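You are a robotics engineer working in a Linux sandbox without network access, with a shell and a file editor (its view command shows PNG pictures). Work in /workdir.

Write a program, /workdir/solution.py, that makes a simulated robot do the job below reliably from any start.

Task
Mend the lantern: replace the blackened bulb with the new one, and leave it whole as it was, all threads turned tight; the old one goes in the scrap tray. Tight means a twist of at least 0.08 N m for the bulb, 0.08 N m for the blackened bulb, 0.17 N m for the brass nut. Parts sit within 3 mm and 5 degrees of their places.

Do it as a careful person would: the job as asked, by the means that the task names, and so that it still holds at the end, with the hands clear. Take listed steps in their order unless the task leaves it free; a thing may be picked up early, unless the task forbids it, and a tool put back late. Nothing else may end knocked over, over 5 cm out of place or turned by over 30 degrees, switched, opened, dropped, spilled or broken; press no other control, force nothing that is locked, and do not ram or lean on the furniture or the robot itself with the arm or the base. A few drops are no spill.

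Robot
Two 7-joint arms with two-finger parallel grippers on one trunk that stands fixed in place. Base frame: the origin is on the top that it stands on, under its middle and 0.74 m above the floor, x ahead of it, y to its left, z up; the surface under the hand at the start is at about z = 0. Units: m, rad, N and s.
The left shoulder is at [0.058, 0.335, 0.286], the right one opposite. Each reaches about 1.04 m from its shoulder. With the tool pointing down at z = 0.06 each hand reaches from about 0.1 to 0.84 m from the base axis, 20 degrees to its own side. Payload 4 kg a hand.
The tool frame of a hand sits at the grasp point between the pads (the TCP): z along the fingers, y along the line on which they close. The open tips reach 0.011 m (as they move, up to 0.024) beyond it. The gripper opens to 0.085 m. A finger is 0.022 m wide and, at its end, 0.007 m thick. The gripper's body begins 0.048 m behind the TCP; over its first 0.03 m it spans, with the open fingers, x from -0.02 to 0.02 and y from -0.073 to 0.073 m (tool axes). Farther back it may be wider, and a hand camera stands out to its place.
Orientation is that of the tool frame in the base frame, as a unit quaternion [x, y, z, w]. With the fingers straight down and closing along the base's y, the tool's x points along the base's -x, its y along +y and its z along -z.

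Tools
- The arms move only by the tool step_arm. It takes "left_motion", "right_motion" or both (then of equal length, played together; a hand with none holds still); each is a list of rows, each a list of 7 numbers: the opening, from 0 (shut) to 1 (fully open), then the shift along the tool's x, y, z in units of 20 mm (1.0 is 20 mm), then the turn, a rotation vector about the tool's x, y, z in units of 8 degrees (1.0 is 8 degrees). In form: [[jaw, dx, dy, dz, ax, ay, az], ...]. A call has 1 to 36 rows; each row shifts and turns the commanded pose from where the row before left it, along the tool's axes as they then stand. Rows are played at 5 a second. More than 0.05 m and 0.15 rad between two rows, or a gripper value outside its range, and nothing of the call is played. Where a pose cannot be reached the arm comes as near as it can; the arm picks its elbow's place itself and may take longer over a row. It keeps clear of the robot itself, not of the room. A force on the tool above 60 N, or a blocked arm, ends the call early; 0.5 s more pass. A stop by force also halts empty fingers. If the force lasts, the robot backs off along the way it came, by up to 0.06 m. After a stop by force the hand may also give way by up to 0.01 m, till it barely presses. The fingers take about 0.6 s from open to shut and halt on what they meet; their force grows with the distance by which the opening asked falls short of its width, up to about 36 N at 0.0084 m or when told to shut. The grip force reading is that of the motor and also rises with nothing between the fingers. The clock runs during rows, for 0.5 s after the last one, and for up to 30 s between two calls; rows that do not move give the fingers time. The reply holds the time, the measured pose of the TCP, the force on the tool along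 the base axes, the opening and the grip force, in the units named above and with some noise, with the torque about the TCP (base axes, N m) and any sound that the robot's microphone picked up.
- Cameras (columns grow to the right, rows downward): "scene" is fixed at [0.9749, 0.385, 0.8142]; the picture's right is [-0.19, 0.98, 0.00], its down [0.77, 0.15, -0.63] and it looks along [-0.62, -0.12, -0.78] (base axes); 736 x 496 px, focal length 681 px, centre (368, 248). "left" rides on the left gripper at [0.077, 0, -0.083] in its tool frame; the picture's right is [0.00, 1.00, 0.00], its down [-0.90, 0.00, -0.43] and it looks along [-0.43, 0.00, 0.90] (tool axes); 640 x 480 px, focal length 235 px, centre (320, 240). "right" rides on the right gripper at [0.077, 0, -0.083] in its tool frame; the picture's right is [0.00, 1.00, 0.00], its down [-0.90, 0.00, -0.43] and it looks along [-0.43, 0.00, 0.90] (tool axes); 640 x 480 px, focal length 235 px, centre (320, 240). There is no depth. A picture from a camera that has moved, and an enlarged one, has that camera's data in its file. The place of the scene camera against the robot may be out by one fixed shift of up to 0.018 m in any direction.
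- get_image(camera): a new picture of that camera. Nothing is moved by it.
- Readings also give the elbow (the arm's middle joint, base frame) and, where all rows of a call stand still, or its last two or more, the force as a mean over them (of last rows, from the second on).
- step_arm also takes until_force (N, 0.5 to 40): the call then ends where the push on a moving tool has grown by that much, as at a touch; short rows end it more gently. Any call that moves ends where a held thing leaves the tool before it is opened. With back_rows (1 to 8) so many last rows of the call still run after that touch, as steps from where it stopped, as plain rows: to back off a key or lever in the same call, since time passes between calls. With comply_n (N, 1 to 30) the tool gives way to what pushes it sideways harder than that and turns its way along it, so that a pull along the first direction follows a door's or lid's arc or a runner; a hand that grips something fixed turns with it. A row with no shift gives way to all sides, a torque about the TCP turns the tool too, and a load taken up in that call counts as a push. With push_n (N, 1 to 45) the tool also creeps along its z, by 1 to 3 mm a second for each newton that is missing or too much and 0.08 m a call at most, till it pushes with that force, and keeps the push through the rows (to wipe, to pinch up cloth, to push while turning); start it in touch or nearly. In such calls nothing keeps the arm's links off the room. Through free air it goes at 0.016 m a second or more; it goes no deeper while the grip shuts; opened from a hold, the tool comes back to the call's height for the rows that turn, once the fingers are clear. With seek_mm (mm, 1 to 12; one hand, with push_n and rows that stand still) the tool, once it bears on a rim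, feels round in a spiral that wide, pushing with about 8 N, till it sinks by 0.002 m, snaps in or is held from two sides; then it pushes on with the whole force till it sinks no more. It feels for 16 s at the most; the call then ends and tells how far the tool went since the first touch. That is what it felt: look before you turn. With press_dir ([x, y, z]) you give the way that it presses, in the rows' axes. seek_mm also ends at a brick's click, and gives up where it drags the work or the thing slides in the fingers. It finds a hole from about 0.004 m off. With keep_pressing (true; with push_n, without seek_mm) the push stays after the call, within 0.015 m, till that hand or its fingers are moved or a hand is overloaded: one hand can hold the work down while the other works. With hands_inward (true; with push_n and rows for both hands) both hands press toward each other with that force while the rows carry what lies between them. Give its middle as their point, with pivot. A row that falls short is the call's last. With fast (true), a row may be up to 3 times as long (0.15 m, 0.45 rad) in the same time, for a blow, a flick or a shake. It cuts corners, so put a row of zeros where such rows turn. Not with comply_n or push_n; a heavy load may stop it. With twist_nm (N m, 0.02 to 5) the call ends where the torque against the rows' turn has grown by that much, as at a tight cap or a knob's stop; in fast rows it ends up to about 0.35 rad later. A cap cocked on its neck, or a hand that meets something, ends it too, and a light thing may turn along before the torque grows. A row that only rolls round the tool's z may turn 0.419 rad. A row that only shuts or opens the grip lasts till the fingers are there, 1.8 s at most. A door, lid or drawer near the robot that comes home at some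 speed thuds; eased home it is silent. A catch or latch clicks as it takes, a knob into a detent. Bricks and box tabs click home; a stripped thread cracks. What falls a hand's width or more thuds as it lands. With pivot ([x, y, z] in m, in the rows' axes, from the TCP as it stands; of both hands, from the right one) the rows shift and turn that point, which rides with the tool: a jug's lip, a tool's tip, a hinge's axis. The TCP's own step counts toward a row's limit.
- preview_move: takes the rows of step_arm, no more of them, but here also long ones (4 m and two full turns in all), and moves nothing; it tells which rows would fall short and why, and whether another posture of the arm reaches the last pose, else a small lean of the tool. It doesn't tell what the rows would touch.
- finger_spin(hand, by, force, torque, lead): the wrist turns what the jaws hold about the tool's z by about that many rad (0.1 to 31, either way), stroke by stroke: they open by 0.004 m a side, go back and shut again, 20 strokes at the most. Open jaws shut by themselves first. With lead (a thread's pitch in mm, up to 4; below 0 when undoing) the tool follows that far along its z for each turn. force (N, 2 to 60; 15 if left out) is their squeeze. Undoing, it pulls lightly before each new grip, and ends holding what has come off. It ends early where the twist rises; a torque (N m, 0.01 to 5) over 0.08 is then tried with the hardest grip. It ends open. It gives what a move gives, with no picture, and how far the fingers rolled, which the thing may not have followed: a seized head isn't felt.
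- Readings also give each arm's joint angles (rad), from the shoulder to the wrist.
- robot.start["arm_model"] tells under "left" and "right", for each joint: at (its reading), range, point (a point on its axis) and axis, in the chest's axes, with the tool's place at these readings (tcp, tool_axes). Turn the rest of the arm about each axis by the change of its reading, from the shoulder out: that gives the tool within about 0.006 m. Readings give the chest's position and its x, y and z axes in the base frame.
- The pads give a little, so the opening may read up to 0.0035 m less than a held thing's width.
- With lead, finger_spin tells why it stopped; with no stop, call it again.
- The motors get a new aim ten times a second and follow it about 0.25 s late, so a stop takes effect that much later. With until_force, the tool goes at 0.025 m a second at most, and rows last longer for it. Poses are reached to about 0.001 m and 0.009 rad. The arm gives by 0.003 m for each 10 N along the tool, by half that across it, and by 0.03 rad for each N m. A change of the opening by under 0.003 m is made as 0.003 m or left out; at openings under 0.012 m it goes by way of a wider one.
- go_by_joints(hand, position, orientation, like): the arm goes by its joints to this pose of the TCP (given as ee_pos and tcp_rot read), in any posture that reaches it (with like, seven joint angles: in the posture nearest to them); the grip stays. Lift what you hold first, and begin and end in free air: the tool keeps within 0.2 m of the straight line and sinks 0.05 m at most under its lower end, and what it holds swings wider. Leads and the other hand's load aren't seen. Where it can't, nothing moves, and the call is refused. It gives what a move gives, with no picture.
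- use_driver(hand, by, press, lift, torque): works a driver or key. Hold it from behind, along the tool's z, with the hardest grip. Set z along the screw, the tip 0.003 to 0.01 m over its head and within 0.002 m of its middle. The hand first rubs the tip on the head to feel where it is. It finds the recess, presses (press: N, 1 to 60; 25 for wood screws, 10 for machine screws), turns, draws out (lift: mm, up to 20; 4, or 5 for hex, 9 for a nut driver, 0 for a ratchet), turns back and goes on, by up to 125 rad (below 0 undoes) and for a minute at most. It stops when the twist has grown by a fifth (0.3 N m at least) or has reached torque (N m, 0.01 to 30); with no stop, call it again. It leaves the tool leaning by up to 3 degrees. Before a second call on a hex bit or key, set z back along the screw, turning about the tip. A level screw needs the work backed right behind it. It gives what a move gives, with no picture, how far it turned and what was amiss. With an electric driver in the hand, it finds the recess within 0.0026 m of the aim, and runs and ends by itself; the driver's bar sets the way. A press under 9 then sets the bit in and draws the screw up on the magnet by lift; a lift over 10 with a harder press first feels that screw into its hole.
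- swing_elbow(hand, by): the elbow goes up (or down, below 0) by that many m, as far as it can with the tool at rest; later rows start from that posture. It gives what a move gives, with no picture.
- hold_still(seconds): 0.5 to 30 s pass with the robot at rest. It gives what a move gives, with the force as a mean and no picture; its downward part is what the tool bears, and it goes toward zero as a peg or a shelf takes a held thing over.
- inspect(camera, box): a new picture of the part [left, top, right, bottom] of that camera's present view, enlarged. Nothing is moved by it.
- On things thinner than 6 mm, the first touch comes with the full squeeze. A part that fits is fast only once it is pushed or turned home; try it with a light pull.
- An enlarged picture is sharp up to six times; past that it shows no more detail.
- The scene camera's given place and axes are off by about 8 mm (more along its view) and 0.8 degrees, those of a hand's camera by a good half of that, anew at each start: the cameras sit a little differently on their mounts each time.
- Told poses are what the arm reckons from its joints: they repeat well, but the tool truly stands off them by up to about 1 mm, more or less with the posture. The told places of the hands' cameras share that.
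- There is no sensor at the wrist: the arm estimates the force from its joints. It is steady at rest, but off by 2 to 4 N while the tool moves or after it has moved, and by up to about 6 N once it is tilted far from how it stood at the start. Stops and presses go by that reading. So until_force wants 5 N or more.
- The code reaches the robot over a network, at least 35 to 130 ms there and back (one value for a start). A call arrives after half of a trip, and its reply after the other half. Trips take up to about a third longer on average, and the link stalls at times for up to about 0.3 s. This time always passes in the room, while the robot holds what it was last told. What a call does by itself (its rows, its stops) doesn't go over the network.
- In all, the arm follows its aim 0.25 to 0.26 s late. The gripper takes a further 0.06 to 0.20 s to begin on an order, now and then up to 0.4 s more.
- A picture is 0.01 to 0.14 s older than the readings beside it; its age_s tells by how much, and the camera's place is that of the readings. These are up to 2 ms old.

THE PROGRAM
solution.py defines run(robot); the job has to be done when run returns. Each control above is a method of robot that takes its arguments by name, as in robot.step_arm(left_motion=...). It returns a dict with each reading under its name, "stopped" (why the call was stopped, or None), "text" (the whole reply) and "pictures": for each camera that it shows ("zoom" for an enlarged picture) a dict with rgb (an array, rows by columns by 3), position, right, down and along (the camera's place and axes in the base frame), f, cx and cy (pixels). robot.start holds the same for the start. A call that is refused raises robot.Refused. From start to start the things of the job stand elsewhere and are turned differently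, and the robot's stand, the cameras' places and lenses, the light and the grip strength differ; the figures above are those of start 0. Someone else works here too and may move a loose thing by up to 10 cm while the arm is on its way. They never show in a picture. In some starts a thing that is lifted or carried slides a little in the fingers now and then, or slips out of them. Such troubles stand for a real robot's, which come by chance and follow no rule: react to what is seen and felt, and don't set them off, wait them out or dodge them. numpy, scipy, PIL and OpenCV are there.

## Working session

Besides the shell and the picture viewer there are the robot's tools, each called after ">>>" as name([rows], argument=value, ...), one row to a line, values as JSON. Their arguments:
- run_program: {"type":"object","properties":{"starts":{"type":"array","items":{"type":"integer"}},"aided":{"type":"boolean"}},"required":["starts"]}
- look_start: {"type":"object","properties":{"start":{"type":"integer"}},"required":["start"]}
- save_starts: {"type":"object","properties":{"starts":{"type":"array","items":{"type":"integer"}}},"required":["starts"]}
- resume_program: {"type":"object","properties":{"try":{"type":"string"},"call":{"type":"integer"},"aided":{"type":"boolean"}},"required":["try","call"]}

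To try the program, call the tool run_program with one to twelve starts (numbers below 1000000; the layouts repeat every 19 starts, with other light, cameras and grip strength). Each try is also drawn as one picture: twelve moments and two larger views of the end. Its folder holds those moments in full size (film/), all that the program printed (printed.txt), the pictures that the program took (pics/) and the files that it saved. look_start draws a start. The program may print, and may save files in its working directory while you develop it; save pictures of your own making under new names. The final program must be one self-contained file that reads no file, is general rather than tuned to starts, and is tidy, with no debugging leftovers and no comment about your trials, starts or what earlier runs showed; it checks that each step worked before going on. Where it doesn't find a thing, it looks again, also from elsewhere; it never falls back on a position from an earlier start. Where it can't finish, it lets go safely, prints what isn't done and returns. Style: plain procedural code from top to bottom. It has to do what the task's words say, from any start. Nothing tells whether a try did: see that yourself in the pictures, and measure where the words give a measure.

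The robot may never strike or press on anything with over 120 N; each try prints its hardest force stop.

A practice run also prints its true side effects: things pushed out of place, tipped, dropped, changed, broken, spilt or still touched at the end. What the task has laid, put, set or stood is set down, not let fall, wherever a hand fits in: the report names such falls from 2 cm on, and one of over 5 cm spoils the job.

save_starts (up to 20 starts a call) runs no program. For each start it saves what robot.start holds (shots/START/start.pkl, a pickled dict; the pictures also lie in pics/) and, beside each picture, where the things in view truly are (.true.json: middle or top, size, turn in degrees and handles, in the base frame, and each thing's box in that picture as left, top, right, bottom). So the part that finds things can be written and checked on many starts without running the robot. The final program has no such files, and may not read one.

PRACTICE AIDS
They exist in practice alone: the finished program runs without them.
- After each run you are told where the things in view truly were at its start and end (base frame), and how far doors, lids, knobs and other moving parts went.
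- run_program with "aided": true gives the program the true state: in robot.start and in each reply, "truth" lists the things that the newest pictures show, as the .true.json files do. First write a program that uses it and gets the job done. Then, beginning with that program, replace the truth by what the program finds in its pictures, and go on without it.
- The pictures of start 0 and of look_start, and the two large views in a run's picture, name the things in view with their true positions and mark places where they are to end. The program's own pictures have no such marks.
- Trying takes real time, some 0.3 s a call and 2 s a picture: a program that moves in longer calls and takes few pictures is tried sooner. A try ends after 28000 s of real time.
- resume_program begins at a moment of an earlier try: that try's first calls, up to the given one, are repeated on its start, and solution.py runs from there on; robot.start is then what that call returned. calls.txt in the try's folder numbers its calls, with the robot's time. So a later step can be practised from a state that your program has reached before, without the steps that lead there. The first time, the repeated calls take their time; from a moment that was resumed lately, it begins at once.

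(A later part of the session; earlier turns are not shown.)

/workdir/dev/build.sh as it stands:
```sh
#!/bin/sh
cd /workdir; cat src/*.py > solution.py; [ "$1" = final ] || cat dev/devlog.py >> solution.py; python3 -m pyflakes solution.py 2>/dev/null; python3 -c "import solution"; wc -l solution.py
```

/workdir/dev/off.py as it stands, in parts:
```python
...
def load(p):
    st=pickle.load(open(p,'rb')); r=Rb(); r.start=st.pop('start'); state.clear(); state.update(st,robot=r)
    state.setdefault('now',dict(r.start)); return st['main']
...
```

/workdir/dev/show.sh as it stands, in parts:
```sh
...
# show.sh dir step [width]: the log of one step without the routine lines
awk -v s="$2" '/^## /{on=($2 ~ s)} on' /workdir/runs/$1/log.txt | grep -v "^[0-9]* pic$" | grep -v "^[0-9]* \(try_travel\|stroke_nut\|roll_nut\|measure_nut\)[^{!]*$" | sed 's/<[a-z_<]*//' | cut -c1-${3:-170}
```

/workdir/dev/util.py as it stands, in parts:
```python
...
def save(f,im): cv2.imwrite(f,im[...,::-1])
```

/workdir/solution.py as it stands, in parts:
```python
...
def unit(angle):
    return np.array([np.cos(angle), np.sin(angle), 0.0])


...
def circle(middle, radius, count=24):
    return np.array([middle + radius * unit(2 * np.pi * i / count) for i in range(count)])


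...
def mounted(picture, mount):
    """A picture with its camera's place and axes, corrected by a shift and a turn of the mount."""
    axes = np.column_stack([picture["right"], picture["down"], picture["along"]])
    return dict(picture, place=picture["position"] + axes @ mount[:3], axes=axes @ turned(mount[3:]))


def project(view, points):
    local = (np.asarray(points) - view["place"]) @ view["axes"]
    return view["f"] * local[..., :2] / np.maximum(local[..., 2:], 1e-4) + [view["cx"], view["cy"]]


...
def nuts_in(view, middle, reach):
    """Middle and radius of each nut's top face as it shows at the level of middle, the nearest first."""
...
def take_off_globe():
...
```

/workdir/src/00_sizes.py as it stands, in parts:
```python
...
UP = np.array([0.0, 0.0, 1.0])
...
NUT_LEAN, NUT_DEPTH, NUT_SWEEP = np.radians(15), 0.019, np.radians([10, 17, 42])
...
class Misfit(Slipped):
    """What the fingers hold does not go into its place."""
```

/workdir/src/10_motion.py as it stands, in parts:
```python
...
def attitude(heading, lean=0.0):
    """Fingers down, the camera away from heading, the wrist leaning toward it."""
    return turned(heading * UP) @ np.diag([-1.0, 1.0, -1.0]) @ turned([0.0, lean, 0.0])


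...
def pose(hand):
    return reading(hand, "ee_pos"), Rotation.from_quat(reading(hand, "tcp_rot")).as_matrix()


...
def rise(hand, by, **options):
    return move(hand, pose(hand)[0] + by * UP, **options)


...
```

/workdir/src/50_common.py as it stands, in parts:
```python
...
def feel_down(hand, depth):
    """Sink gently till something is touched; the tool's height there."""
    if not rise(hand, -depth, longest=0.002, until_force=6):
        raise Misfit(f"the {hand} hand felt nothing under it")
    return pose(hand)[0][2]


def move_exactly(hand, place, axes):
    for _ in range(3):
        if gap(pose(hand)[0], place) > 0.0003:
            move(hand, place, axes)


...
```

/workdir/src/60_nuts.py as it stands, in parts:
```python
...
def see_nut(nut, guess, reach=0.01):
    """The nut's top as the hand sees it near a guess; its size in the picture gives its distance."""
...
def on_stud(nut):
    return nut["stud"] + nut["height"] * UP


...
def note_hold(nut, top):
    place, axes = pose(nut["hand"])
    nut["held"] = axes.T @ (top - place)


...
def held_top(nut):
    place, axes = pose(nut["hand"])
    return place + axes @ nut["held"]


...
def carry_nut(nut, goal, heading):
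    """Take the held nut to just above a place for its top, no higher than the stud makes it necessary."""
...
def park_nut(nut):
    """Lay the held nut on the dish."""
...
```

View /tmp/m.png

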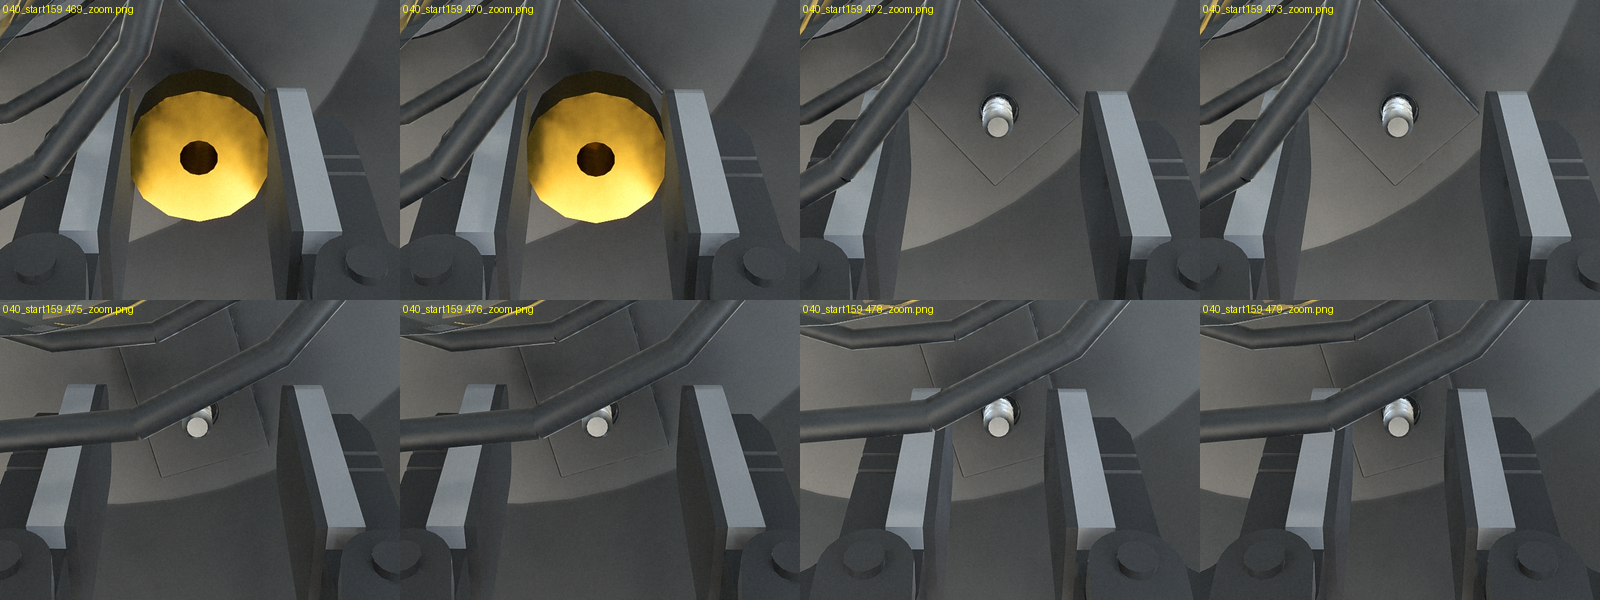

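```bash
cd /workdir && cat dev/nutland.py; python3 - <<'E'
import json,numpy as np
for n in (454,459,461,463,467):
    j=json.load(open(f'runs/037_start159/pics/{n}_zoom.json'))
    print(n,{k:(np.round(v,4).tolist() if isinstance(v,list) else v) for k,v in j.items()})
E
for d in runs/03[348]_start*; do echo "== $d"; awk '/^## /{s=$2} s=="put_back_nut" && /set_opening<grip<grip_nut|feel_down<set_on_stud|see_nut|carry_nut<set_on|RAISE|stroke_nut<start/' $d/log.txt | awk '/set_opening<grip<grip_nut/{p=1} /stroke_nut<start/{p=0} p' | sed 's/ e-\?[0-9]* / /; s/<[a-z_<]* / /' | cut -c1-170; done | head -120
```

```text
import sys,re,glob
for d in sorted(sum([glob.glob('runs/%s_start*'%r) for r in sys.argv[1:]],[])):
    try: L=open(d+'/log.txt').read().split('\n')
    except: continue
    out=[];step='';nut={}; forces=[]
    for l in L:
        if l.startswith('##'): step=l.split()[1]; out.append('|') if step=='put_back_nut' else None
        for m in re.finditer(r'\{(nut\d) \[\s*(-?\d+)\s+(-?\d+)\s+(-?\d+)\] y-?\d+ t\d+ hand\[([^\]]*)\]',l): last=(int(m[4]),float(m[5].split()[2]))
        m=re.match(r'\d+ (\S+) [lr] t\d+ (\S+) (\S+) (\S+) .* w([\d.]+)/(\d+)',l)
        if not m: continue
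        if 'grip_nut' in m[1]: forces.append(int(m[6]))
        if step=='put_back_nut' and m[1].startswith('feel_down<land'): out.append('%s:%d/%.1f'%(m[4],*last))
    print(d[5:],forces,' '.join(out)[:200])
454 {'position': [0.2328, -0.4193, 0.2104], 'right': [0.8909, 0.4543, -0.0055], 'down': [0.4474, -0.8752, 0.1841], 'along': [0.0788, -0.1665, -0.9828], 'f': 954.2, 'cx': 307.8, 'cy': 105.8, 'age_s': 0.122}
459 {'position': [0.2912, -0.3878, 0.2], 'right': [0.9986, 0.0526, -0.0021], 'down': [0.0522, -0.9822, 0.1807], 'along': [0.0075, -0.1805, -0.9835], 'f': 956.2, 'cx': 313.9, 'cy': 34.1, 'age_s': 0.134}
461 {'position': [0.2916, -0.3884, 0.1959], 'right': [0.9986, 0.053, -0.0021], 'down': [0.0525, -0.9821, 0.1806], 'along': [0.0075, -0.1805, -0.9836], 'f': 1112.1, 'cx': 317.6, 'cy': 5.3, 'age_s': 0.117}
463 {'position': [0.2915, -0.3881, 0.2017], 'right': [0.9986, 0.0528, -0.0018], 'down': [0.0524, -0.9822, 0.1808], 'along': [0.0078, -0.1806, -0.9835], 'f': 962.4, 'cx': 315.9, 'cy': 32.8, 'age_s': 0.129}
467 {'position': [0.2904, -0.3869, 0.1974], 'right': [0.999, 0.0442, 0.0068], 'down': [0.0422, -0.9828, 0.1798], 'along': [0.0146, -0.1794, -0.9837], 'f': 1126.0, 'cx': 312.8, 'cy': -4.8, 'age_s': 0.11}
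== runs/033_start114
377 set_opening l t862 399.5 326.4 85.8 y62 l15 F[1 0 0] M-0.16 w23.4/26 e12
  = see_nut ([0.4358 0.2948 0.0858], [0.4358 0.2944 0.0868], 0.01224)
465 set_opening l t1044 311.2 237.0 85.3 y-152 l15 F[ 0 -1  2] M0.11 w24.1/29 {nut0 [315 239  64] y173 t0 hand[-1.4 -0.1 21.7]}
  = see_nut ([0.3418 0.202  0.0869], [0.342  0.202  0.0875], 0.01227)
== runs/033_start6
397 set_opening l t899 400.5 325.2 85.4 y62 l15 F[ 0 -1  0] M0.11 w23.7/26 {nut1 [397 319  64] y134 t1 hand[ 1.4  0.4 22.5]}
  = see_nut ([0.4364 0.2946 0.0863], [0.4364 0.2943 0.0871], 0.01224)
484 set_opening l t1101 311.9 234.5 85.2 y-151 l15 F[-1  0  2] M0.18 w23.7/26 {nut0 [317 237  64] y-151 t1 hand[-0.   0.3 21.9]}
  = see_nut ([0.3422 0.2008 0.0871], [0.3423 0.2008 0.0873], 0.01231)
== runs/033_start89
410 set_opening r t915 257.5 -467.6 85.7 y-63 l15 F[1 1 0] M0.04 w24.7/40 e2
  = see_nut ([ 0.2948 -0.4364  0.0866], [ 0.2947 -0.4361  0.0873], 0.01233)
493 set_opening l t1093 237.7 -311.8 86.2 y117 l15 F[1 0 0] M-0.08 w24.7/40 {nut0 [ 240 -317   64] y-10 t0 hand[-0.2  0.3 22.9]}
  = see_nut ([ 0.2032 -0.3413  0.0875], [ 0.2031 -0.3417  0.0883], 0.01220)
== runs/033_start99
400 set_opening r t893 257.5 -467.1 85.3 y-63 l15 F[ 0 -1  0] M-0.07 w24.8/20 e1
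  = see_nut ([ 0.2941 -0.4346  0.0866], [ 0.2941 -0.4344  0.0872], 0.01228)
  RAISE put_back_nut Slipped('the right hand lost what it held') ['start_nut', 'park_nut', 'carry_nut', 'follow']
  RAISE see_nut Slipped('a nut is not where it should be')
  RAISE find Trouble('a nut is not to be seen')
  RAISE put_back_nut Trouble('a nut is not to be seen') ['start_nut', 'fetch_nut', 'wrapped', 'find']
== runs/034_start121
576 set_opening r t1166 258.5 -466.5 85.4 y-62 l15 F[-1  0  2] M-0.02 w24.7/39 e-3
577 carry_nut r t1169 293.7 -440.1 99.7 y-87 l15 F[-5  0  1] M-0.05 w24.7/39 {nut1 [ 294 -435   78] y-178 t1 hand[-0.8  0.6 22.3]}
  = see_nut ([ 0.2935 -0.4357  0.0859], [ 0.2934 -0.4353  0.0868], 0.01226)
582 feel_down r t1173 294.5 -440.1 94.5 y-87 l15 F[-4 -1  1] M0.01 w24.7/38 !row 5 (right hand): force {nut1 [ 294 -436   73] y-178 t0 hand[-1.7 -0.3 21.8]}
  = see_nut ([ 0.2941 -0.436   0.0809], [ 0.2941 -0.4359  0.0812], 0.01232)
650 set_opening l t1330 237.3 -311.8 86.6 y118 l15 F[0 0 0] M0.11 w24.7/38 {nut0 [ 240 -316   64] y24 t1 hand[-1.  -0.4 23.1]}
651 carry_nut l t1333 201.5 -336.9 99.3 y93 l15 F[0 1 0] M0.04 w24.7/39 {nut0 [ 202 -342   77] y-1 t1 hand[-0.9 -0.4 22.9]}
  = see_nut ([ 0.2024 -0.3412  0.0851], [ 0.2025 -0.3417  0.0863], 0.01222)
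656 feel_down l t1338 200.8 -337.7 95.6 y92 l15 F[0 0 0] M0.04 w24.7/38 !row 6 (left hand): force {nut0 [ 201 -342   73] y-7 t0 hand[-1.8 -0.1 22.9]}
  = see_nut ([ 0.2017 -0.3418  0.0807], [ 0.2017 -0.3421  0.0812], 0.01229)
== runs/034_start122
572 set_opening r t1131 259.3 -465.3 85.8 y-62 l15 F[-2  1 -2] M0.12 w24.8/41 e5
573 carry_nut r t1134 294.4 -440.1 100.7 y-87 l15 F[-2  1 -3] M-0.10 w24.8/42 {nut1 [ 294 -436   79] y-171 t0 hand[-1.7 -0.4 22. ]}
  = see_nut ([ 0.2941 -0.4356  0.0868], [ 0.2941 -0.4355  0.087 ], 0.01239)
577 feel_down r t1138 294.8 -440.0 95.0 y-86 l15 F[-2  1 -1] M0.02 w24.8/42 !row 6 (right hand): force {nut1 [ 294 -436   73] y-171 t0 hand[-1.9 -0.4 22.3]}
  = see_nut ([ 0.2949 -0.4356  0.0808], [ 0.2949 -0.4354  0.0812], 0.01236)
645 set_opening l t1292 236.4 -310.6 84.9 y118 l15 F[-1 -1  2] M0.21 w24.8/42 {nut0 [ 239 -315   64] y139 t0 hand[-0.5 -0.2 21.5]}
646 carry_nut l t1295 200.1 -337.1 100.0 y93 l15 F[-1 -1  1] M0.24 w24.4/40 {nut0 [ 201 -342   79] y121 t0 hand[-0.6 -0.5 21.6]}
  = see_nut ([ 0.2004 -0.3421  0.0875], [ 0.2004 -0.3418  0.0865], 0.01245)
649 feel_down l t1298 200.3 -337.3 93.9 y94 l15 F[-1 -2  2] M0.22 w24.4/40 !row 8 (left hand): force {nut0 [ 201 -342   73] y122 t0 hand[-0.9 -0.5 21.4]}
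  = see_nut ([ 0.2003 -0.3425  0.0809], [ 0.2003 -0.3426  0.0812], 0.01232)
== runs/034_start133
492 set_opening l t995 399.2 323.9 85.5 y62 l15 F[-2  2  0] M0.00 w24.9/37 e12
493 carry_nut l t998 435.7 298.5 100.4 y87 l15 F[-2  1  0] M0.11 w24.9/37 {nut1 [436 295  79] y140 t0 hand[-2.1 -0.5 21.6]}
  = see_nut ([0.4359 0.2949 0.0873], [0.4359 0.295  0.0872], 0.01233)
498 feel_down l t1002 435.2 297.8 94.5 y87 l15 F[0 1 2] M0.00 w24.9/37 !row 6 (left hand): force {nut1 [436 294  73] y141 t0 hand[-1.8 -1.  21.7]}
  = see_nut ([0.4357 0.2943 0.0808], [0.4357 0.2942 0.0812], 0.01228)
570 set_opening l t1169 309.5 236.7 85.4 y-153 l15 F[-1  0  2] M-0.02 w24.9/36 {nut0 [315 239  64] y-59 t0 hand[ 0.1  0.5 22.2]}
571 carry_nut l t1172 336.8 200.8 100.0 y-177 l15 F[0 1 1] M-0.09 w24.9/36 {nut0 [343 201  79] y-84 t1 hand[ 0.7  0.1 21.9]}
  = see_nut ([0.3412 0.202  0.0868], [0.3413 0.202  0.0871], 0.01231)
576 feel_down l t1176 336.0 201.0 94.5 y-177 l15 F[ 0 -1  1] M-0.11 w24.9/36 !row 5 (left hand): force {nut0 [342 201  73] y-83 t0 hand[ 0.2  0.2 22.3]}
  = see_nut ([0.3408 0.2018 0.0805], [0.3411 0.2018 0.0812], 0.01227)
== runs/034_start83
521 set_opening r t1060 256.7 -466.8 85.6 y-64 l15 F[0 0 2] M0.09 w23.6/36 {nut1 [ 254 -462   64] y152 t0 hand[-0.2 -0.3 22.3]}
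522 carry_nut r t1062 293.8 -440.9 100.6 y-88 l15 F[0 0 0] M-0.03 w23.6/35 {nut1 [ 294 -435   79] y128 t0 hand[ 0.1  0.4 22.4]}
  = see_nut ([ 0.2933 -0.4354  0.0866], [ 0.2933 -0.435   0.0875], 0.01226)
527 feel_down r t1066 294.5 -441.1 94.8 y-88 l15 F[-1  1  2] M0.06 w23.6/35 !row 5 (right hand): force {nut1 [ 294 -436   73] y128 t0 hand[-0.7 -0.2 22.4]}
  = see_nut ([ 0.2937 -0.4356  0.0809], [ 0.2937 -0.4355  0.0812], 0.01232)
620 set_opening l t1274 236.0 -311.1 86.6 y117 l15 F[ 0 -1  1] M-0.21 w24.8/39 {nut0 [ 238 -315   64] y56 t0 hand[-1.6 -0.1 23. ]}
621 carry_nut l t1277 200.9 -336.2 100.4 y93 l15 F[ 1 -1 -1] M-0.27 w24.8/39 {nut0 [ 201 -341   78] y31 t1 hand[-1.1  0.2 22.9]}
  = see_nut ([ 0.2015 -0.3398  0.0854], [ 0.2015 -0.3405  0.087 ], 0.01213)
626 feel_down l t1281 200.6 -337.3 95.8 y93 l15 F[-1  0  1] M0.01 w24.8/38 !row 7 (left hand): force {nut0 [ 201 -342   73] y30 t0 hand[-1.5 -0.1 23.2]}
  = see_nut ([ 0.2011 -0.341   0.0808], [ 0.2011 -0.3412  0.0812], 0.01227)
== runs/034_start94
== runs/034_start99
505 set_opening r t1021 256.7 -466.0 85.4 y-63 l15 F[-1  0 -2] M-0.02 w23.9/31 {nut1 [ 255 -462   64] y150 t0 hand[-1.5  0.4 21.8]}
506 carry_nut r t1024 293.3 -439.4 100.6 y-87 l15 F[-1 -1 -3] M-0.11 w23.9/31 {nut1 [ 293 -435   79] y125 t1 hand[-1.2 -0.1 22. ]}
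  = see_nut ([ 0.2934 -0.4358  0.0877], [ 0.2934 -0.4359  0.0874], 0.01239)
511 feel_down r t1027 294.3 -439.5 94.4 y-87 l15 F[-1 -1 -1] M-0.09 w23.9/30 !row 5 (right hand): force {nut1 [ 294 -436   73] y126 t0 hand[-2.2  0.  21.6]}
  = see_nut ([ 0.294  -0.4359  0.0808], [ 0.294  -0.4358  0.0812], 0.01233)
579 set_opening l t1178 236.7 -310.2 86.2 y118 l15 F[0 0 2] M0.16 w24.8/33 {nut0 [ 240 -315   64] y109 t1 hand[-0.2 -0.7 22.9]}
580 carry_nut l t1181 200.3 -335.5 99.7 y93 l15 F[ 1 -1  0] M-0.04 w24.8/32 {nut0 [ 201 -341   78] y84 t1 hand[-0.3 -0.4 22.4]}
  = see_nut ([ 0.201  -0.3407  0.0851], [ 0.2011 -0.3412  0.0865], 0.01219)
585 feel_down l t1185 200.7 -336.9 95.2 y93 l15 F[1 1 1] M0.01 w24.4/31 !row 8 (left hand): force {nut0 [ 201 -342   73] y87 t0 hand[-0.9 -0.2 22.8]}
  = see_nut ([ 0.2008 -0.3418  0.0811], [ 0.2008 -0.3419  0.0812], 0.01232)
== runs/038_start157
411 set_opening r t914 256.6 -466.9 86.3 y-63 l15 F[0 0 2] M0.40 w24.8/39 e3
412 carry_nut r t917 294.2 -440.7 100.6 y-87 l15 F[-2  0  0] M0.00 w24.8/39 {nut1 [ 294 -435   78] y46 t0 hand[-0.3  0.  23.3]}
  = see_nut ([ 0.2935 -0.4359  0.0865], [ 0.2935 -0.4357  0.0869], 0.01232)
416 feel_down r t920 294.5 -441.2 95.3 y-87 l15 F[-2 -1  1] M0.19 w24.8/39 !row 6 (right hand): force {nut1 [ 294 -436   73] y46 t0 hand[-0.9 -0.1 22.9]}
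  = see_nut ([ 0.2938 -0.4359  0.081 ], [ 0.2938 -0.4358  0.0812], 0.01234)
496 set_opening l t1106 234.6 -311.3 85.2 y119 l15 F[0 1 1] M0.17 w24.5/42 {nut0 [ 237 -316   64] y163 t1 hand[-0.4  0.2 21.8]}
497 carry_nut l t1109 200.1 -337.4 99.4 y93 l15 F[1 0 0] M0.10 w24.5/42 {nut0 [ 200 -343   78] y137 t1 hand[-0.1  0.4 22.1]}
  = see_nut ([ 0.1996 -0.3423  0.0862], [ 0.1996 -0.3426  0.0869], 0.01225)
500 feel_down l t1111 200.9 -336.6 94.0 y93 l15 F[-1  0  2] M0.12 w24.5/41 !row 5 (left hand): force {nut0 [ 201 -342   73] y134 t0 hand[-0.4  0.1 21.7]}
  = see_nut ([ 0.2006 -0.342   0.0804], [ 0.2006 -0.3423  0.0812], 0.01224)
== runs/038_start159
430 set_opening r t951 257.4 -465.9 85.5 y-63 l15 F[-1 -1 -2] M0.01 w24.4/40 {nut1 [ 255 -462   64] y112 t0 hand[-1.2 -0.3 21.9]}
431 carry_nut r t954 294.2 -440.5 101.2 y-87 l15 F[ 0 -1 -1] M0.09 w24.4/40 {nut1 [ 294 -436   80] y87 t1 hand[-1.1 -0.2 21.6]}
  = see_nut ([ 0.2936 -0.4357  0.0877], [ 0.2936 -0.4356  0.0879], 0.01233)
436 feel_down r t958 294.3 -439.7 94.8 y-87 l15 F[-1  0 -2] M0.09 w23.9/39 !row 5 (right hand): force {nut1 [ 294 -436   73] y89 t0 hand[-2.  -0.1 22. ]}
  = see_nut ([ 0.2936 -0.4353  0.0811], [ 0.2936 -0.4353  0.0812], 0.01234)
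504 set_opening l t1104 236.9 -311.0 85.7 y118 l15 F[-1 -1  2] M-0.01 w23.9/37 {nut0 [ 240 -316   64] y-27 t1 hand[ 0.  -0.4 22.5]}
505 carry_nut l t1107 201.7 -335.6 100.2 y93 l15 F[-1 -1  0] M0.00 w23.9/37 {nut0 [ 202 -342   79] y-52 t1 hand[ 0.9 -0.  22.1]}
  = see_nut ([ 0.2024 -0.3404  0.0857], [ 0.2024 -0.341   0.0872], 0.01222)
510 feel_down l t1111 200.5 -336.3 96.7 y92 l15 F[ 0 -2  2] M-0.05 w23.9/38 !row 5 (left hand): force {nut0 [ 201 -342   75] y-53 t1 hand[-0.2 -0.3 22.4]}
  = see_nut ([ 0.2014 -0.3407  0.0823], [ 0.2014 -0.3402  0.0812], 0.01252)
== runs/038_start160
444 set_opening r t962 258.1 -466.5 85.1 y-62 l15 F[0 0 1] M0.03 w23.5/42 {nut1 [ 255 -462   64] y82 t0 hand[-0.2 -0.6 21.8]}
445 carry_nut r t965 294.6 -440.7 100.8 y-87 l15 F[-1  0  0] M0.00 w23.5/42 {nut1 [ 294 -436   80] y57 t0 hand[-0.9 -0.5 21.3]}
  = see_nut ([ 0.294 -0.436  0.088], [ 0.294  -0.436   0.0879], 0.01231)
450 feel_down r t969 294.9 -439.7 94.9 y-87 l15 F[0 0 0] M-0.05 w23.5/41 !row 4 (right hand): force {nut1 [ 294 -436   74] y58 t0 hand[-1.6 -0.8 21.2]}
  = see_nut ([ 0.2943 -0.4354  0.0823], [ 0.2944 -0.4359  0.0812], 0.01243)
532 set_opening l t1163 236.5 -312.6 84.9 y118 l15 F[0 0 0] M0.08 w24.9/40 {nut0 [ 238 -317   64] y144 t1 hand[-1.   0.8 21.4]}
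533 carry_nut l t1166 200.4 -337.6 99.3 y93 l15 F[1 0 0] M-0.07 w24.9/40 {nut0 [ 200 -343   78] y119 t0 hand[-0.4  0.6 22. ]}
  = see_nut ([ 0.2004 -0.3424  0.0862], [ 0.2004 -0.3428  0.087 ], 0.01229)
538 feel_down l t1171 200.9 -337.0 94.1 y92 l15 F[0 0 0] M0.01 w24.9/40 !row 7 (left hand): force {nut0 [ 201 -342   73] y119 t0 hand[-0.7  0.  21.7]}
  = see_nut ([ 0.2008 -0.342   0.0807], [ 0.2008 -0.3422  0.0812], 0.01233)
== runs/038_start161
531 set_opening r t1098 258.5 -467.4 86.2 y-62 l15 F[ 0 -1  1] M-0.04 w25.0/45 {nut1 [ 256 -463   64] y130 t0 hand[-0.8 -0.2 22.8]}
532 carry_nut r t1100 293.3 -440.6 99.2 y-87 l15 F[ 1 -1 -3] M-0.12 w25.0/45 {nut1 [ 293 -436   77] y105 t0 hand[-1.3 -0.  22.6]}
  = see_nut ([ 0.2929 -0.4364  0.085 ], [ 0.2928 -0.4358  0.0865], 0.01216)
537 feel_down r t1105 294.4 -440.6 95.4 y-87 l15 F[ 2 -1  0] M-0.02 w25.0/46 !row 6 (right hand): force {nut1 [ 294 -436   73] y105 t0 hand[-1.3 -0.1 22.8]}
  = see_nut ([ 0.2937 -0.436   0.0809], [ 0.2937 -0.4359  0.0812], 0.01227)
630 set_opening l t1322 236.5 -310.3 85.0 y117 l15 F[0 0 1] M0.12 w25.0/45 {nut0 [ 240 -316   64] y-4 t0 hand[ 0.9 -0.3 22. ]}
631 carry_nut l t1325 199.8 -337.1 100.7 y93 l15 F[1 0 1] M0.04 w25.0/44 {nut0 [ 200 -343   80] y-29 t1 hand[ 0.5  0.  21.5]}
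  = see_nut ([ 0.1998 -0.3428  0.0879], [ 0.1998 -0.3428  0.0879], 0.01230)
```

```bash
cd /workdir && dev/build.sh final && sed -n '/^510 feel_down/,+9p' runs/038_start159/log.txt | cut -c1-210; sed -n '/^450 feel_down/,+6p' runs/038_start160/log.txt | cut -c1-210; python3 - <<'E'
import json,pickle,numpy as np
from PIL import Image
from solution import *
np.set_printoptions(precision=4,suppress=True)
st=pickle.load(open('runs/038_start159/state_422_put_back_nut.pkl','rb')); nut=st['nuts'][1]; print(nut)
for n,g in ((454,[0.255,-0.4615,0.072]),(459,[0.294,-0.4353,0.087]),(461,[0.294,-0.4353,0.0812]),(463,[0.294,-0.4353,0.087]),(467,[0.294,-0.4353,0.0812])):
    j=json.load(open(f'runs/037_start159/pics/{n}_zoom.json')); j={k:np.array(v) if isinstance(v,list) else v for k,v in j.items()}
    j['rgb']=np.array(Image.open(f'runs/037_start159/pics/{n}_zoom.png').convert('RGB'))
    v=mounted(j,st['mount']['right'])
    for top,r in nuts_in(v,np.array(g),0.014):
        s=v['place']+(top-v['place'])*nut['radius']/r
        print(n,'cam',j['position'],'level',top,'sized',s,'rel',s-j['position'])
E
```

```text
1628 solution.py
510 feel_down<set_on_stud<start_nut l t1111 200.5 -336.3 96.7 y92 l15 F[ 0 -2  2] M-0.05 w23.9/38 e4 !row 5 (left hand): force {nut0 [ 201 -342   75] y-53 t1 hand[-0.2 -0.3 22.4]}
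511 pic
  = see_nut ([ 0.2014 -0.3407  0.0823], [ 0.2014 -0.3402  0.0812], 0.01252)
512 set_opening<let_go<start_nut l t1112 200.9 -336.5 96.9 y93 l15 F[ 1 -1  2] M-0.01 w32.0/0 e4 {nut0 [ 201 -342   73] y-52 t0 hand[-1.   0.1 24.5]}
513 stroke_nut<start_nut<put_back_nut l t1113 199.2 -336.5 94.1 y117 l15 F[-1  0  0] M0.05 w32.0/0 e-5
514 stroke_nut<start_nut<put_back_nut l t1124 198.5 -336.4 94.1 y117 l15 F[-2  0  1] M-0.08 w32.5/0 e-4 {nut0 [ 201 -342   73] y-150 t0 hand[ 0.4  0.5 22. ]}
515 stroke_nut<start_nut<put_back_nut l t1124 199.8 -337.6 95.0 y118 l15 F[-3  0  1] M-0.05 w32.5/0 e-4
516 stroke_nut<start_nut<put_back_nut l t1136 199.8 -337.7 94.7 y118 l15 F[-2 -2  1] M0.09 w31.7/0 e-5 {nut0 [ 201 -342   72] y114 t0 hand[-1.6  0.9 23.1]}
517 stroke_nut<start_nut<put_back_nut l t1136 199.1 -336.6 94.2 y117 l15 F[-2 -1  2] M0.06 w31.7/0 e-5
518 stroke_nut<start_nut<put_back_nut l t1147 199.2 -336.5 94.3 y118 l15 F[-2  0  2] M0.08 w32.0/0 e-5 {nut0 [ 201 -342   72] y18 t0 hand[-0.2  0.9 23. ]}
450 feel_down<set_on_stud<start_nut r t969 294.9 -439.7 94.9 y-87 l15 F[0 0 0] M-0.05 w23.5/41 e-8 !row 4 (right hand): force {nut1 [ 294 -436   74] y58 t0 hand[-1.6 -0.8 21.2]}
451 pic {nut1 [ 294 -435   74] y58 t0 hand[-0.7 -0.7 21.4]}
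  = see_nut ([ 0.2943 -0.4354  0.0823], [ 0.2944 -0.4359  0.0812], 0.01243)
452 set_opening<let_go<start_nut r t970 294.9 -439.8 95.9 y-87 l15 F[0 0 0] M-0.07 w31.9/0 e-8 {nut1 [ 294 -436   73] y57 t0 hand[-2.1 -0.7 23.1]}
453 stroke_nut<start_nut<put_back_nut r t971 295.9 -440.0 94.6 y-62 l15 F[-2  0  1] M0.02 w31.9/0 e-10
454 stroke_nut<start_nut<put_back_nut r t981 296.0 -440.3 94.8 y-62 l15 F[-1 -1  0] M-0.04 w31.6/0 e-10 {nut1 [ 294 -436   73] y-16 t0 hand[-1.2  0.2 22.3]}
455 stroke_nut<start_nut<put_back_nut r t982 296.6 -439.2 93.9 y-62 l15 F[-1 -1  0] M-0.03 w31.6/0 e-10
{'hand': 'right', 'stud': array([ 0.294 , -0.4353,  0.075 ]), 'nearest': np.float64(-0.9658876632507857), 'near': np.float64(-1.0880607108903888), 'far': np.float64(-1.5243930238889711), 'waiting': array([ 0.2559, -0.4622,  0.072 ]), 'radius': np.float64(0.012353784884419305), 'height': 0.005908739525434886, 'lying': array([ 0.2552, -0.4615,  0.0718]), 'held': array([ 0.0018, -0.0002,  0.0141])}
454 cam [ 0.2328 -0.4193  0.2104] level [ 0.2549 -0.4617  0.072 ] sized [ 0.2547 -0.4615  0.0727] rel [ 0.0219 -0.0422 -0.1377]
459 cam [ 0.2912 -0.3878  0.2   ] level [ 0.2932 -0.4354  0.087 ] sized [ 0.2933 -0.4359  0.0859] rel [ 0.0021 -0.0481 -0.1141]
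461 cam [ 0.2916 -0.3884  0.1959] level [ 0.2937 -0.4368  0.0812] sized [ 0.2938 -0.4379  0.0788] rel [ 0.0022 -0.0495 -0.1171]
463 cam [ 0.2915 -0.3881  0.2017] level [ 0.2936 -0.4365  0.087 ] sized [ 0.2937 -0.4376  0.0845] rel [ 0.0022 -0.0495 -0.1172]
467 cam [ 0.2904 -0.3869  0.1974] level [ 0.2932 -0.4358  0.0812] sized [ 0.2932 -0.4363  0.0802] rel [ 0.0028 -0.0494 -0.1172]
```

```bash
cd /workdir && python3 - <<'E'
import sys; sys.path.insert(0,'dev'); from ed import *
fn('60_nuts.py','set_on_stud','''
def set_on_stud(nut):
    """Lower the held nut till it sinks onto its stud; if it slides or tips in the fingers, or stays high, lay it back."""
    hand = nut["hand"]
    carry_nut(nut, on_stud(nut), nut["far"])
    top = see_nut(nut, held_top(nut), 0.014)[0]
    steady = np.linalg.norm(top - held_top(nut)) < 0.0045
    note_hold(nut, top)
    for _ in range(4):
        if steady:
            move_exactly(hand, pose(hand)[0] + on_stud(nut) - held_top(nut) + 0.006 * UP, attitude(nut["far"], NUT_LEAN))
            feel_down(hand, 0.015)
            steady = np.linalg.norm(see_nut(nut, on_stud(nut))[0] - held_top(nut)) < 0.0018
            if steady and held_top(nut)[2] < on_stud(nut)[2] + 0.001:
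                return
            rise(hand, 0.006, longest=0.002)
    note_hold(nut, see_nut(nut, held_top(nut), 0.014)[0] - 0.004 * UP)
    park_nut(nut)
    raise Misfit("a nut does not go onto its stud")
''')
E
for f in runs/03[0-8]*/log.txt; do grep -H "{leaflet\|{tray\|{block" $f | cut -c1-260 | sed 's/F\[[^]]*\] M[-0-9.]* //' | head -4; done | head -40; echo; for s in 160 161; do grep -n "globe" runs/038_start$s/log.txt | grep "{globe" | sed 's/F\[[^]]*\] M[-0-9.]* //; s/hand\[.*//; s/ q\[[^]]*\]//' | cut -c1-190; echo; done
```

```text
runs/031_start84/log.txt:238 set_opening<let_go<lay_in_tray r t612 531.4 -455.7 61.8 y-150 l48 w46.1/0 e-28 {old [ 525 -453   21] y119 t91 hand[27.5 -5.5 30.4]} {tray [ 521 -461   15] y-69 t0 hand[27.  -0.6 40. ]}
runs/034_start122/log.txt:330 set_opening<let_go<lay_in_tray r t718 511.2 -467.0 56.0 y30 l48 w46.0/0 e-2 {old [ 515 -457   21] y112 t91 hand[20.4  6.9 29.6]} {tray [ 521 -462   15] y-69 t0 hand[23.1 -0.4 35.6]}
runs/038_start161/log.txt:234 try_travel<travel_to_any<set_aside r t494 130.4 -34.7 131.9 y-103 l1 w57.7/26 e-14 q[ 0.8  0.3 -0.7  2.2  0.3  0.7 -0.3] {globe [130 -35 107] y-41 t0 hand[-0.7 -0.2 24.9]} {leaflet [ 395 -201  133] y-48 t0}

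239:228 set_opening<grip<grip_cover r t495 248.1 -388.2 127.9 y163 l0 w57.7/26 e-3 {globe [ 248 -389  103] y-45 t0 
240:229 set_aside<take_off_globe r t496 248.5 -388.8 146.8 y163 l0 w57.7/27 e-2 {globe [ 248 -389  122] y-45 t0 
241:230 set_aside<take_off_globe r t498 248.7 -388.7 241.6 y163 l0 w57.7/27 e5 {globe [ 248 -389  217] y-45 t0 
242:232 try_travel<travel_to_any<set_aside r t499 248.4 -388.4 256.2 y163 l0 w57.7/26 e6 {globe [ 248 -389  231] y-45 t0 
243:233 try_travel<travel_to_any<set_aside r t504 122.0 -32.4 134.4 y-102 l0 w57.7/26 e-22 {globe [122 -33 110] y50 t0 
244:234 try_travel<travel_to_any<set_aside r t505 120.4 -32.6 107.2 y-101 l0 w57.7/26 e-23 {globe [121 -33  82] y51 t0 
245:235 feel_down<set_aside<take_off_globe r t510 119.9 -32.4 71.8 y-101 l0 w57.7/27 e-23 !row 20 (right hand): force {globe [120 -33  47] y51 t0 
410:399 put_back_globe r t903 119.4 -32.6 92.3 y-101 l0 w57.7/26 e-15 {globe [120 -32  67] y51 t0 
411:401 try_travel<travel_to_any<put_back_globe r t904 119.2 -32.4 133.3 y-101 l0 w57.7/26 e-14 {globe [120 -32 109] y51 t0 
412:402 try_travel<travel_to_any<put_back_globe r t908 247.6 -389.1 256.3 y-108 l0 w57.7/27 e2 {globe [ 247 -389  231] y44 t1 
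413:403 try_travel<travel_to_any<put_back_globe r t909 248.7 -388.3 242.8 y-107 l0 w57.7/26 e2 {globe [ 248 -388  218] y44 t1 
414:404 lower_into<put_back_globe r t914 248.4 -388.3 145.0 y-107 l0 w57.7/26 e-1 {globe [ 248 -388  120] y45 t0 
416:406 feel_down<land<lower_into r t917 248.9 -388.3 128.1 y-107 l0 w57.7/26 e-2 !row 11 (right hand): force {globe [ 249 -388  103] y45 t0 
417:407 set_opening<let_go<leave r t918 248.9 -388.3 128.1 y-107 l0 w80.0/0 e-2 {globe [ 248 -388  103] y45 t0 

236:226 set_opening<grip<grip_cover r t473 247.7 -388.9 127.9 y-107 l0 w57.7/27 e-25 {globe [ 248 -389  103] y-45 t0 
237:227 set_aside<take_off_globe r t475 248.0 -389.0 145.5 y-107 l0 w57.7/27 e-25 {globe [ 248 -389  121] y-45 t0 
238:228 set_aside<take_off_globe r t477 247.5 -388.7 242.1 y-107 l0 w57.7/26 e-35 {globe [ 247 -389  217] y-45 t0 
239:229 keep_elbow_up<mind_posture<travel_to_any r t479 247.6 -388.5 242.0 y-107 l0 w57.7/27 e-15 !right hand out of reach, approached as far as the arm can: row 1 {globe [ 248 -389  217] y-
240:231 straighten<mind_posture<travel_to_any r t480 247.2 -387.5 360.4 y-107 l0 w57.7/27 e-22 {globe [ 247 -388  336] y-45 t0 
241:232 straighten<mind_posture<travel_to_any r t488 460.4 -455.4 360.1 y163 l0 w57.7/26 e-2 {globe [ 460 -455  335] y-135 t0 
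242:234 try_travel<travel_to_any<set_aside r t494 130.4 -34.7 131.9 y-103 l1 w57.7/26 e-14 {globe [130 -35 107] y-41 t0 
243:235 try_travel<travel_to_any<set_aside r t495 127.5 -36.2 106.9 y-103 l0 w57.7/26 e-15 {globe [127 -37  82] y-41 t1 
244:236 feel_down<set_aside<take_off_globe r t500 127.6 -37.2 72.0 y-103 l0 w57.7/26 e-15 !row 20 (right hand): force {globe [127 -38  47] y-41 t1 
245:237 set_opening<let_go<leave r t502 127.6 -37.2 72.0 y-103 l0 w80.0/0 e-15 {globe [127 -38  47] y-41 t0 
403:394 put_back_globe r t909 127.5 -37.9 92.6 y167 l0 w57.7/26 e-8 {globe [128 -38  68] y-41 t0 
404:396 try_travel<travel_to_any<put_back_globe r t911 127.7 -37.2 160.1 y167 l0 w57.7/27 e-7 {globe [127 -37 135] y-41 t0 
405:397 try_travel<travel_to_any<put_back_globe r t914 248.0 -388.8 257.1 y163 l0 w56.9/23 e-9 {globe [ 247 -389  232] y-50 t0 
406:398 try_travel<travel_to_any<put_back_globe r t916 249.1 -388.9 242.5 y163 l0 w56.9/24 e-8 {globe [ 248 -389  217] y-50 t0 
407:399 lower_into<put_back_globe r t920 247.1 -388.0 144.8 y163 l0 w56.9/24 e-1 {globe [ 246 -388  119] y-50 t0 
408:400 land<lower_into<put_back_globe r t921 247.8 -388.2 144.9 y163 l0 w56.9/24 e-1 {globe [ 247 -388  119] y-50 t0 
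409:401 move_exactly<land<lower_into r t922 247.9 -389.5 145.6 y163 l0 w56.9/24 e-1 {globe [ 247 -389  120] y-50 t0 
410:402 move_exactly<land<lower_into r t923 247.2 -388.2 144.9 y163 l0 w56.9/24 e-0 {globe [ 246 -388  120] y-50 t0 
411:403 move_exactly<land<lower_into r t924 246.7 -388.9 145.5 y162 l0 w56.9/23 e-1 {globe [ 246 -389  120] y-51 t0 
412:404 feel_down<land<lower_into r t927 247.5 -389.1 128.6 y162 l0 w56.9/24 e1 !row 11 (right hand): force {globe [ 247 -389  103] y-50 t0 
413:405 set_opening<let_go<leave r t928 247.5 -389.1 128.5 y162 l0 w80.3/0 e1 {globe [ 247 -389  103] y-51 t0 
```

```bash
cd /workdir && sed -n '/^## take_off_globe/,/^## scrap/p' runs/038_start161/log.txt | sed 's/{.*//' | cut -c1-330 | head -16; sed -n '/^399 put_back_globe/,/^403/p' runs/038_start160/log.txt | sed 's/{.*//' | cut -c1-330;  python3 - <<'E'
import pickle,glob,numpy as np
from solution import *
np.set_printoptions(precision=3,suppress=True,linewidth=200)
for s,c,y in ((161,(0.394,-0.202),-48),(160,(0.38,-0.1),-50),(159,(0.477,-0.215),-53),(157,(0.346,-0.12),-51)):
    st=pickle.load(open(glob.glob(f'runs/038_start{s}/state_*take_off_globe.pkl')[0],'rb'))
    u=unit(np.radians(y)); v=np.cross(UP,u); c=np.array([*c,0])
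    o=np.array(st['things']['leaflet'][0][0]); print(s,'along',(o-c)@u,'back',(o-c)@v)
E
```

```text
## take_off_globe at call 219 t462
220 set_opening<let_go<take_off_globe r t463 517.9 -787.0 186.2 y135 l0 F[ 2 -1 -2] M-0.22 w80.7/0 e-26
222 try_travel<travel_to_any<take_off_globe r t467 248.5 -388.4 196.7 y-107 l0 F[2 0 0] M-0.32 w80.7/0 e-25 q[-2.   0.3 -1.9  2.3  0.4  1.   1. ]
223 try_travel<travel_to_any<take_off_globe r t468 247.5 -388.5 178.7 y-107 l0 F[ 2 -2  0] M0.00 w80.7/0 e-22 q[-1.9  0.3 -1.8  2.4  0.4  0.9  1.1]
224 close_in<take_off_globe r t469 247.4 -388.6 178.5 y-108 l0 F[ 0 -1  0] M-0.02 w80.7/0 e-23
225 close_in<take_off_globe r t471 247.7 -388.8 127.9 y-107 l0 F[1 1 0] M-0.04 w80.7/0 e-25
226 set_opening<grip<grip_cover r t473 247.7 -388.9 127.9 y-107 l0 F[1 0 0] M-0.08 w57.7/27 e-25 
227 set_aside<take_off_globe r t475 248.0 -389.0 145.5 y-107 l0 F[ 2  0 -2] M-0.37 w57.7/27 e-25 
228 set_aside<take_off_globe r t477 247.5 -388.7 242.1 y-107 l0 F[ 1  0 -1] M-0.15 w57.7/26 e-35 
229 keep_elbow_up<mind_posture<travel_to_any r t479 247.6 -388.5 242.0 y-107 l0 F[ 3  1 -2] M-0.09 w57.7/27 e-15 q[-2.5  0.3 -2.3  2.2  0.2  1.1  1.3] !right hand out of reach, approached as far as the arm can: row 1 
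231 straighten<mind_posture<travel_to_any r t480 247.2 -387.5 360.4 y-107 l0 F[ 3 -1 -3] M-0.32 w57.7/27 e-22 
232 straighten<mind_posture<travel_to_any r t488 460.4 -455.4 360.1 y163 l0 F[ 2  0 -2] M-0.26 w57.7/26 e-2 q[-0.3  0.3 -0.   1.4  0.   1.5 -0. ] 
234 try_travel<travel_to_any<set_aside r t494 130.4 -34.7 131.9 y-103 l1 F[ 3 -1 -1] M-0.15 w57.7/26 e-14 q[ 0.8  0.3 -0.7  2.2  0.3  0.7 -0.3] 
235 try_travel<travel_to_any<set_aside r t495 127.5 -36.2 106.9 y-103 l0 F[1 0 1] M-0.18 w57.7/26 e-15 q[ 0.9  0.4 -0.6  2.2  0.4  0.6 -0.4] 
236 feel_down<set_aside<take_off_globe r t500 127.6 -37.2 72.0 y-103 l0 F[2 0 0] M-0.14 w57.7/26 e-15 !row 20 (right hand): force 
237 set_opening<let_go<leave r t502 127.6 -37.2 72.0 y-103 l0 F[2 0 0] M-0.16 w80.0/0 e-15 
399 put_back_globe r t903 119.4 -32.6 92.3 y-101 l0 F[-1  0 -2] M-0.13 w57.7/26 e-15 
401 try_travel<travel_to_any<put_back_globe r t904 119.2 -32.4 133.3 y-101 l0 F[-1  1 -2] M-0.09 w57.7/26 e-14 q[ 0.8  0.3 -0.7  2.2  0.3  0.7 -0.4] 
402 try_travel<travel_to_any<put_back_globe r t908 247.6 -389.1 256.3 y-108 l0 F[-1  0 -1] M-0.05 w57.7/27 e2 q[-0.5 -0.2 -0.1  2.2 -0.   1.1  1.6] 
403 try_travel<travel_to_any<put_back_globe r t909 248.7 -388.3 242.8 y-107 l0 F[-1  0  0] M-0.05 w57.7/26 e2 q[-0.5 -0.2 -0.1  2.2 -0.   1.1  1.6] 
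161 along [-0.219 -0.217  0.222  0.224] back [-0.094  0.126 -0.097  0.123]
160 along [-0.216 -0.214  0.219  0.222] back [-0.093  0.127 -0.097  0.123]
159 along [-0.231 -0.227  0.216  0.219] back [-0.096  0.124 -0.103  0.116]
157 along [-0.223 -0.222  0.218  0.218] back [-0.094  0.126 -0.095  0.125]
```

```bash
cd /workdir && ls runs/038_start161/pics/*.png | head -12 | tr '\n' ' '; python3 - <<'E'
import pickle,glob,json,numpy as np,cv2
from PIL import Image
from solution import *
st=pickle.load(open(glob.glob('runs/038_start161/state_*take_off_globe.pkl')[0],'rb'))
fs=sorted(glob.glob('runs/038_start161/pics/*_right.png'))[1:5]
ims=[]
u=unit(np.radians(-48)); v=np.cross(UP,u); c=np.array([0.394,-0.202,0])
for f in fs:
    j=json.load(open(f[:-3]+'json')); j={k:np.array(x) if isinstance(x,list) else x for k,x in j.items()}
    im=np.array(Image.open(f).convert('RGB')); j['rgb']=im; view=mounted(j,st['mount']['right'])
    def line(a,b,col):
        P=np.linspace(a,b,60); loc=(P-view['place'])@view['axes']; p=project(view,P[loc[:,2]>0.02])
        for q in p: 
            if abs(q).max()<2000: cv2.circle(im,(int(q[0]),int(q[1])),1,col,-1)
    for s in (-0.21,0.21):
        line(c+s*u-0.0965*v,c+s*u+0.0965*v+0.265*UP,(255,0,0)); line(c+s*u-0.0965*v,c+s*u+0.0965*v,(0,0,255))
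    line(c-0.21*u+0.0965*v+0.265*UP,c+0.21*u+0.0965*v+0.265*UP,(255,0,0))
    ims.append(im)
Image.fromarray(np.vstack([np.hstack(ims[:2]),np.hstack((ims+ims)[2:4])])).save('/tmp/m.png')
E
```

```text
runs/038_start161/pics/000_left.png runs/038_start161/pics/000_right.png runs/038_start161/pics/000_scene.png runs/038_start161/pics/005_scene.png runs/038_start161/pics/011_right.png runs/038_start161/pics/012_zoom.png runs/038_start161/pics/015_zoom.png runs/038_start161/pics/018_zoom.png runs/038_start161/pics/022_zoom.png runs/038_start161/pics/025_zoom.png runs/038_start161/pics/028_zoom.png runs/038_start161/pics/032_right.png 
```

View /tmp/m.png

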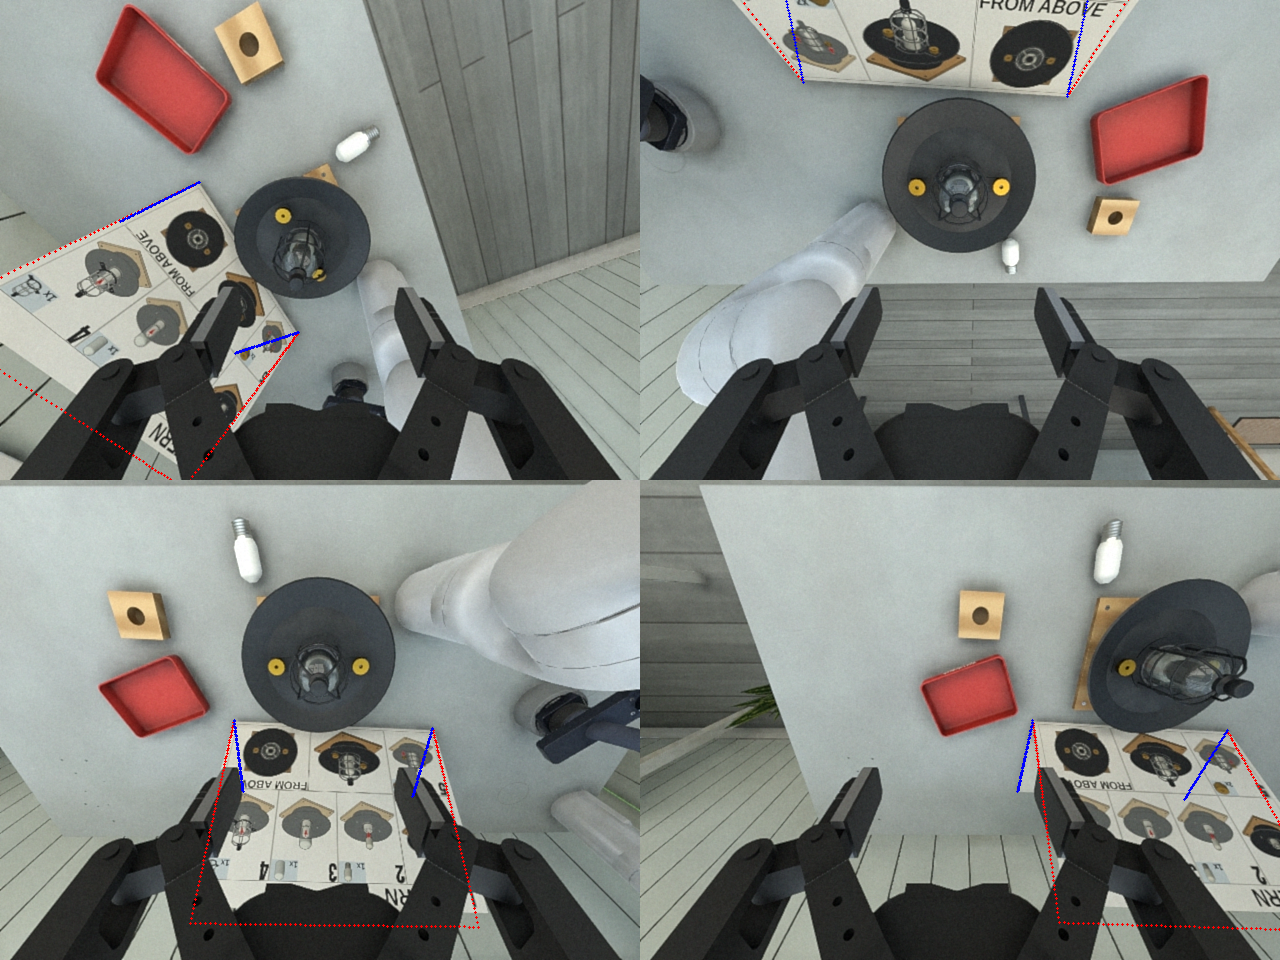

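```bash
cd /workdir && python3 - <<'E'
import pickle,glob,json,numpy as np,cv2
from PIL import Image
from solution import *
st=pickle.load(open(glob.glob('runs/038_start161/state_*take_off_globe.pkl')[0],'rb'))
fs=sorted(glob.glob('runs/038_start161/pics/*_right.png'))
fs=[fs[1],fs[3],fs[4],fs[0]]
ims=[]
u=unit(np.radians(-48)); v=np.cross(UP,u); c=np.array([0.394,-0.202,0])
for f in fs:
    j=json.load(open(f[:-3]+'json')); j={k:np.array(x) if isinstance(x,list) else x for k,x in j.items()}
    im=np.array(Image.open(f).convert('RGB')); j['rgb']=im; view=mounted(j,st['mount']['right'])
    def line(a,b,col):
        P=np.linspace(a,b,40); loc=(P-view['place'])@view['axes']; p=project(view,P[loc[:,2]>0.02])
        for q in p: 
            if abs(q).max()<2000: cv2.circle(im,(int(q[0]),int(q[1])),1,col,-1)
    for d,col in ((0.135,(0,160,0)),(0.155,(255,0,0))):
        for s in (-0.21,0.21):
            line(c+s*u-0.0965*v,c+s*u+(d-0.0965)*v+0.265*UP,col)
        line(c-0.21*u+(d-0.0965)*v+0.265*UP,c+0.21*u+(d-0.0965)*v+0.265*UP,col)
    ims.append(im)
Image.fromarray(np.vstack([np.hstack(ims[:2]),np.hstack((ims+ims)[2:4])])).save('/tmp/m.png')
E
```

```text
(no output)
```

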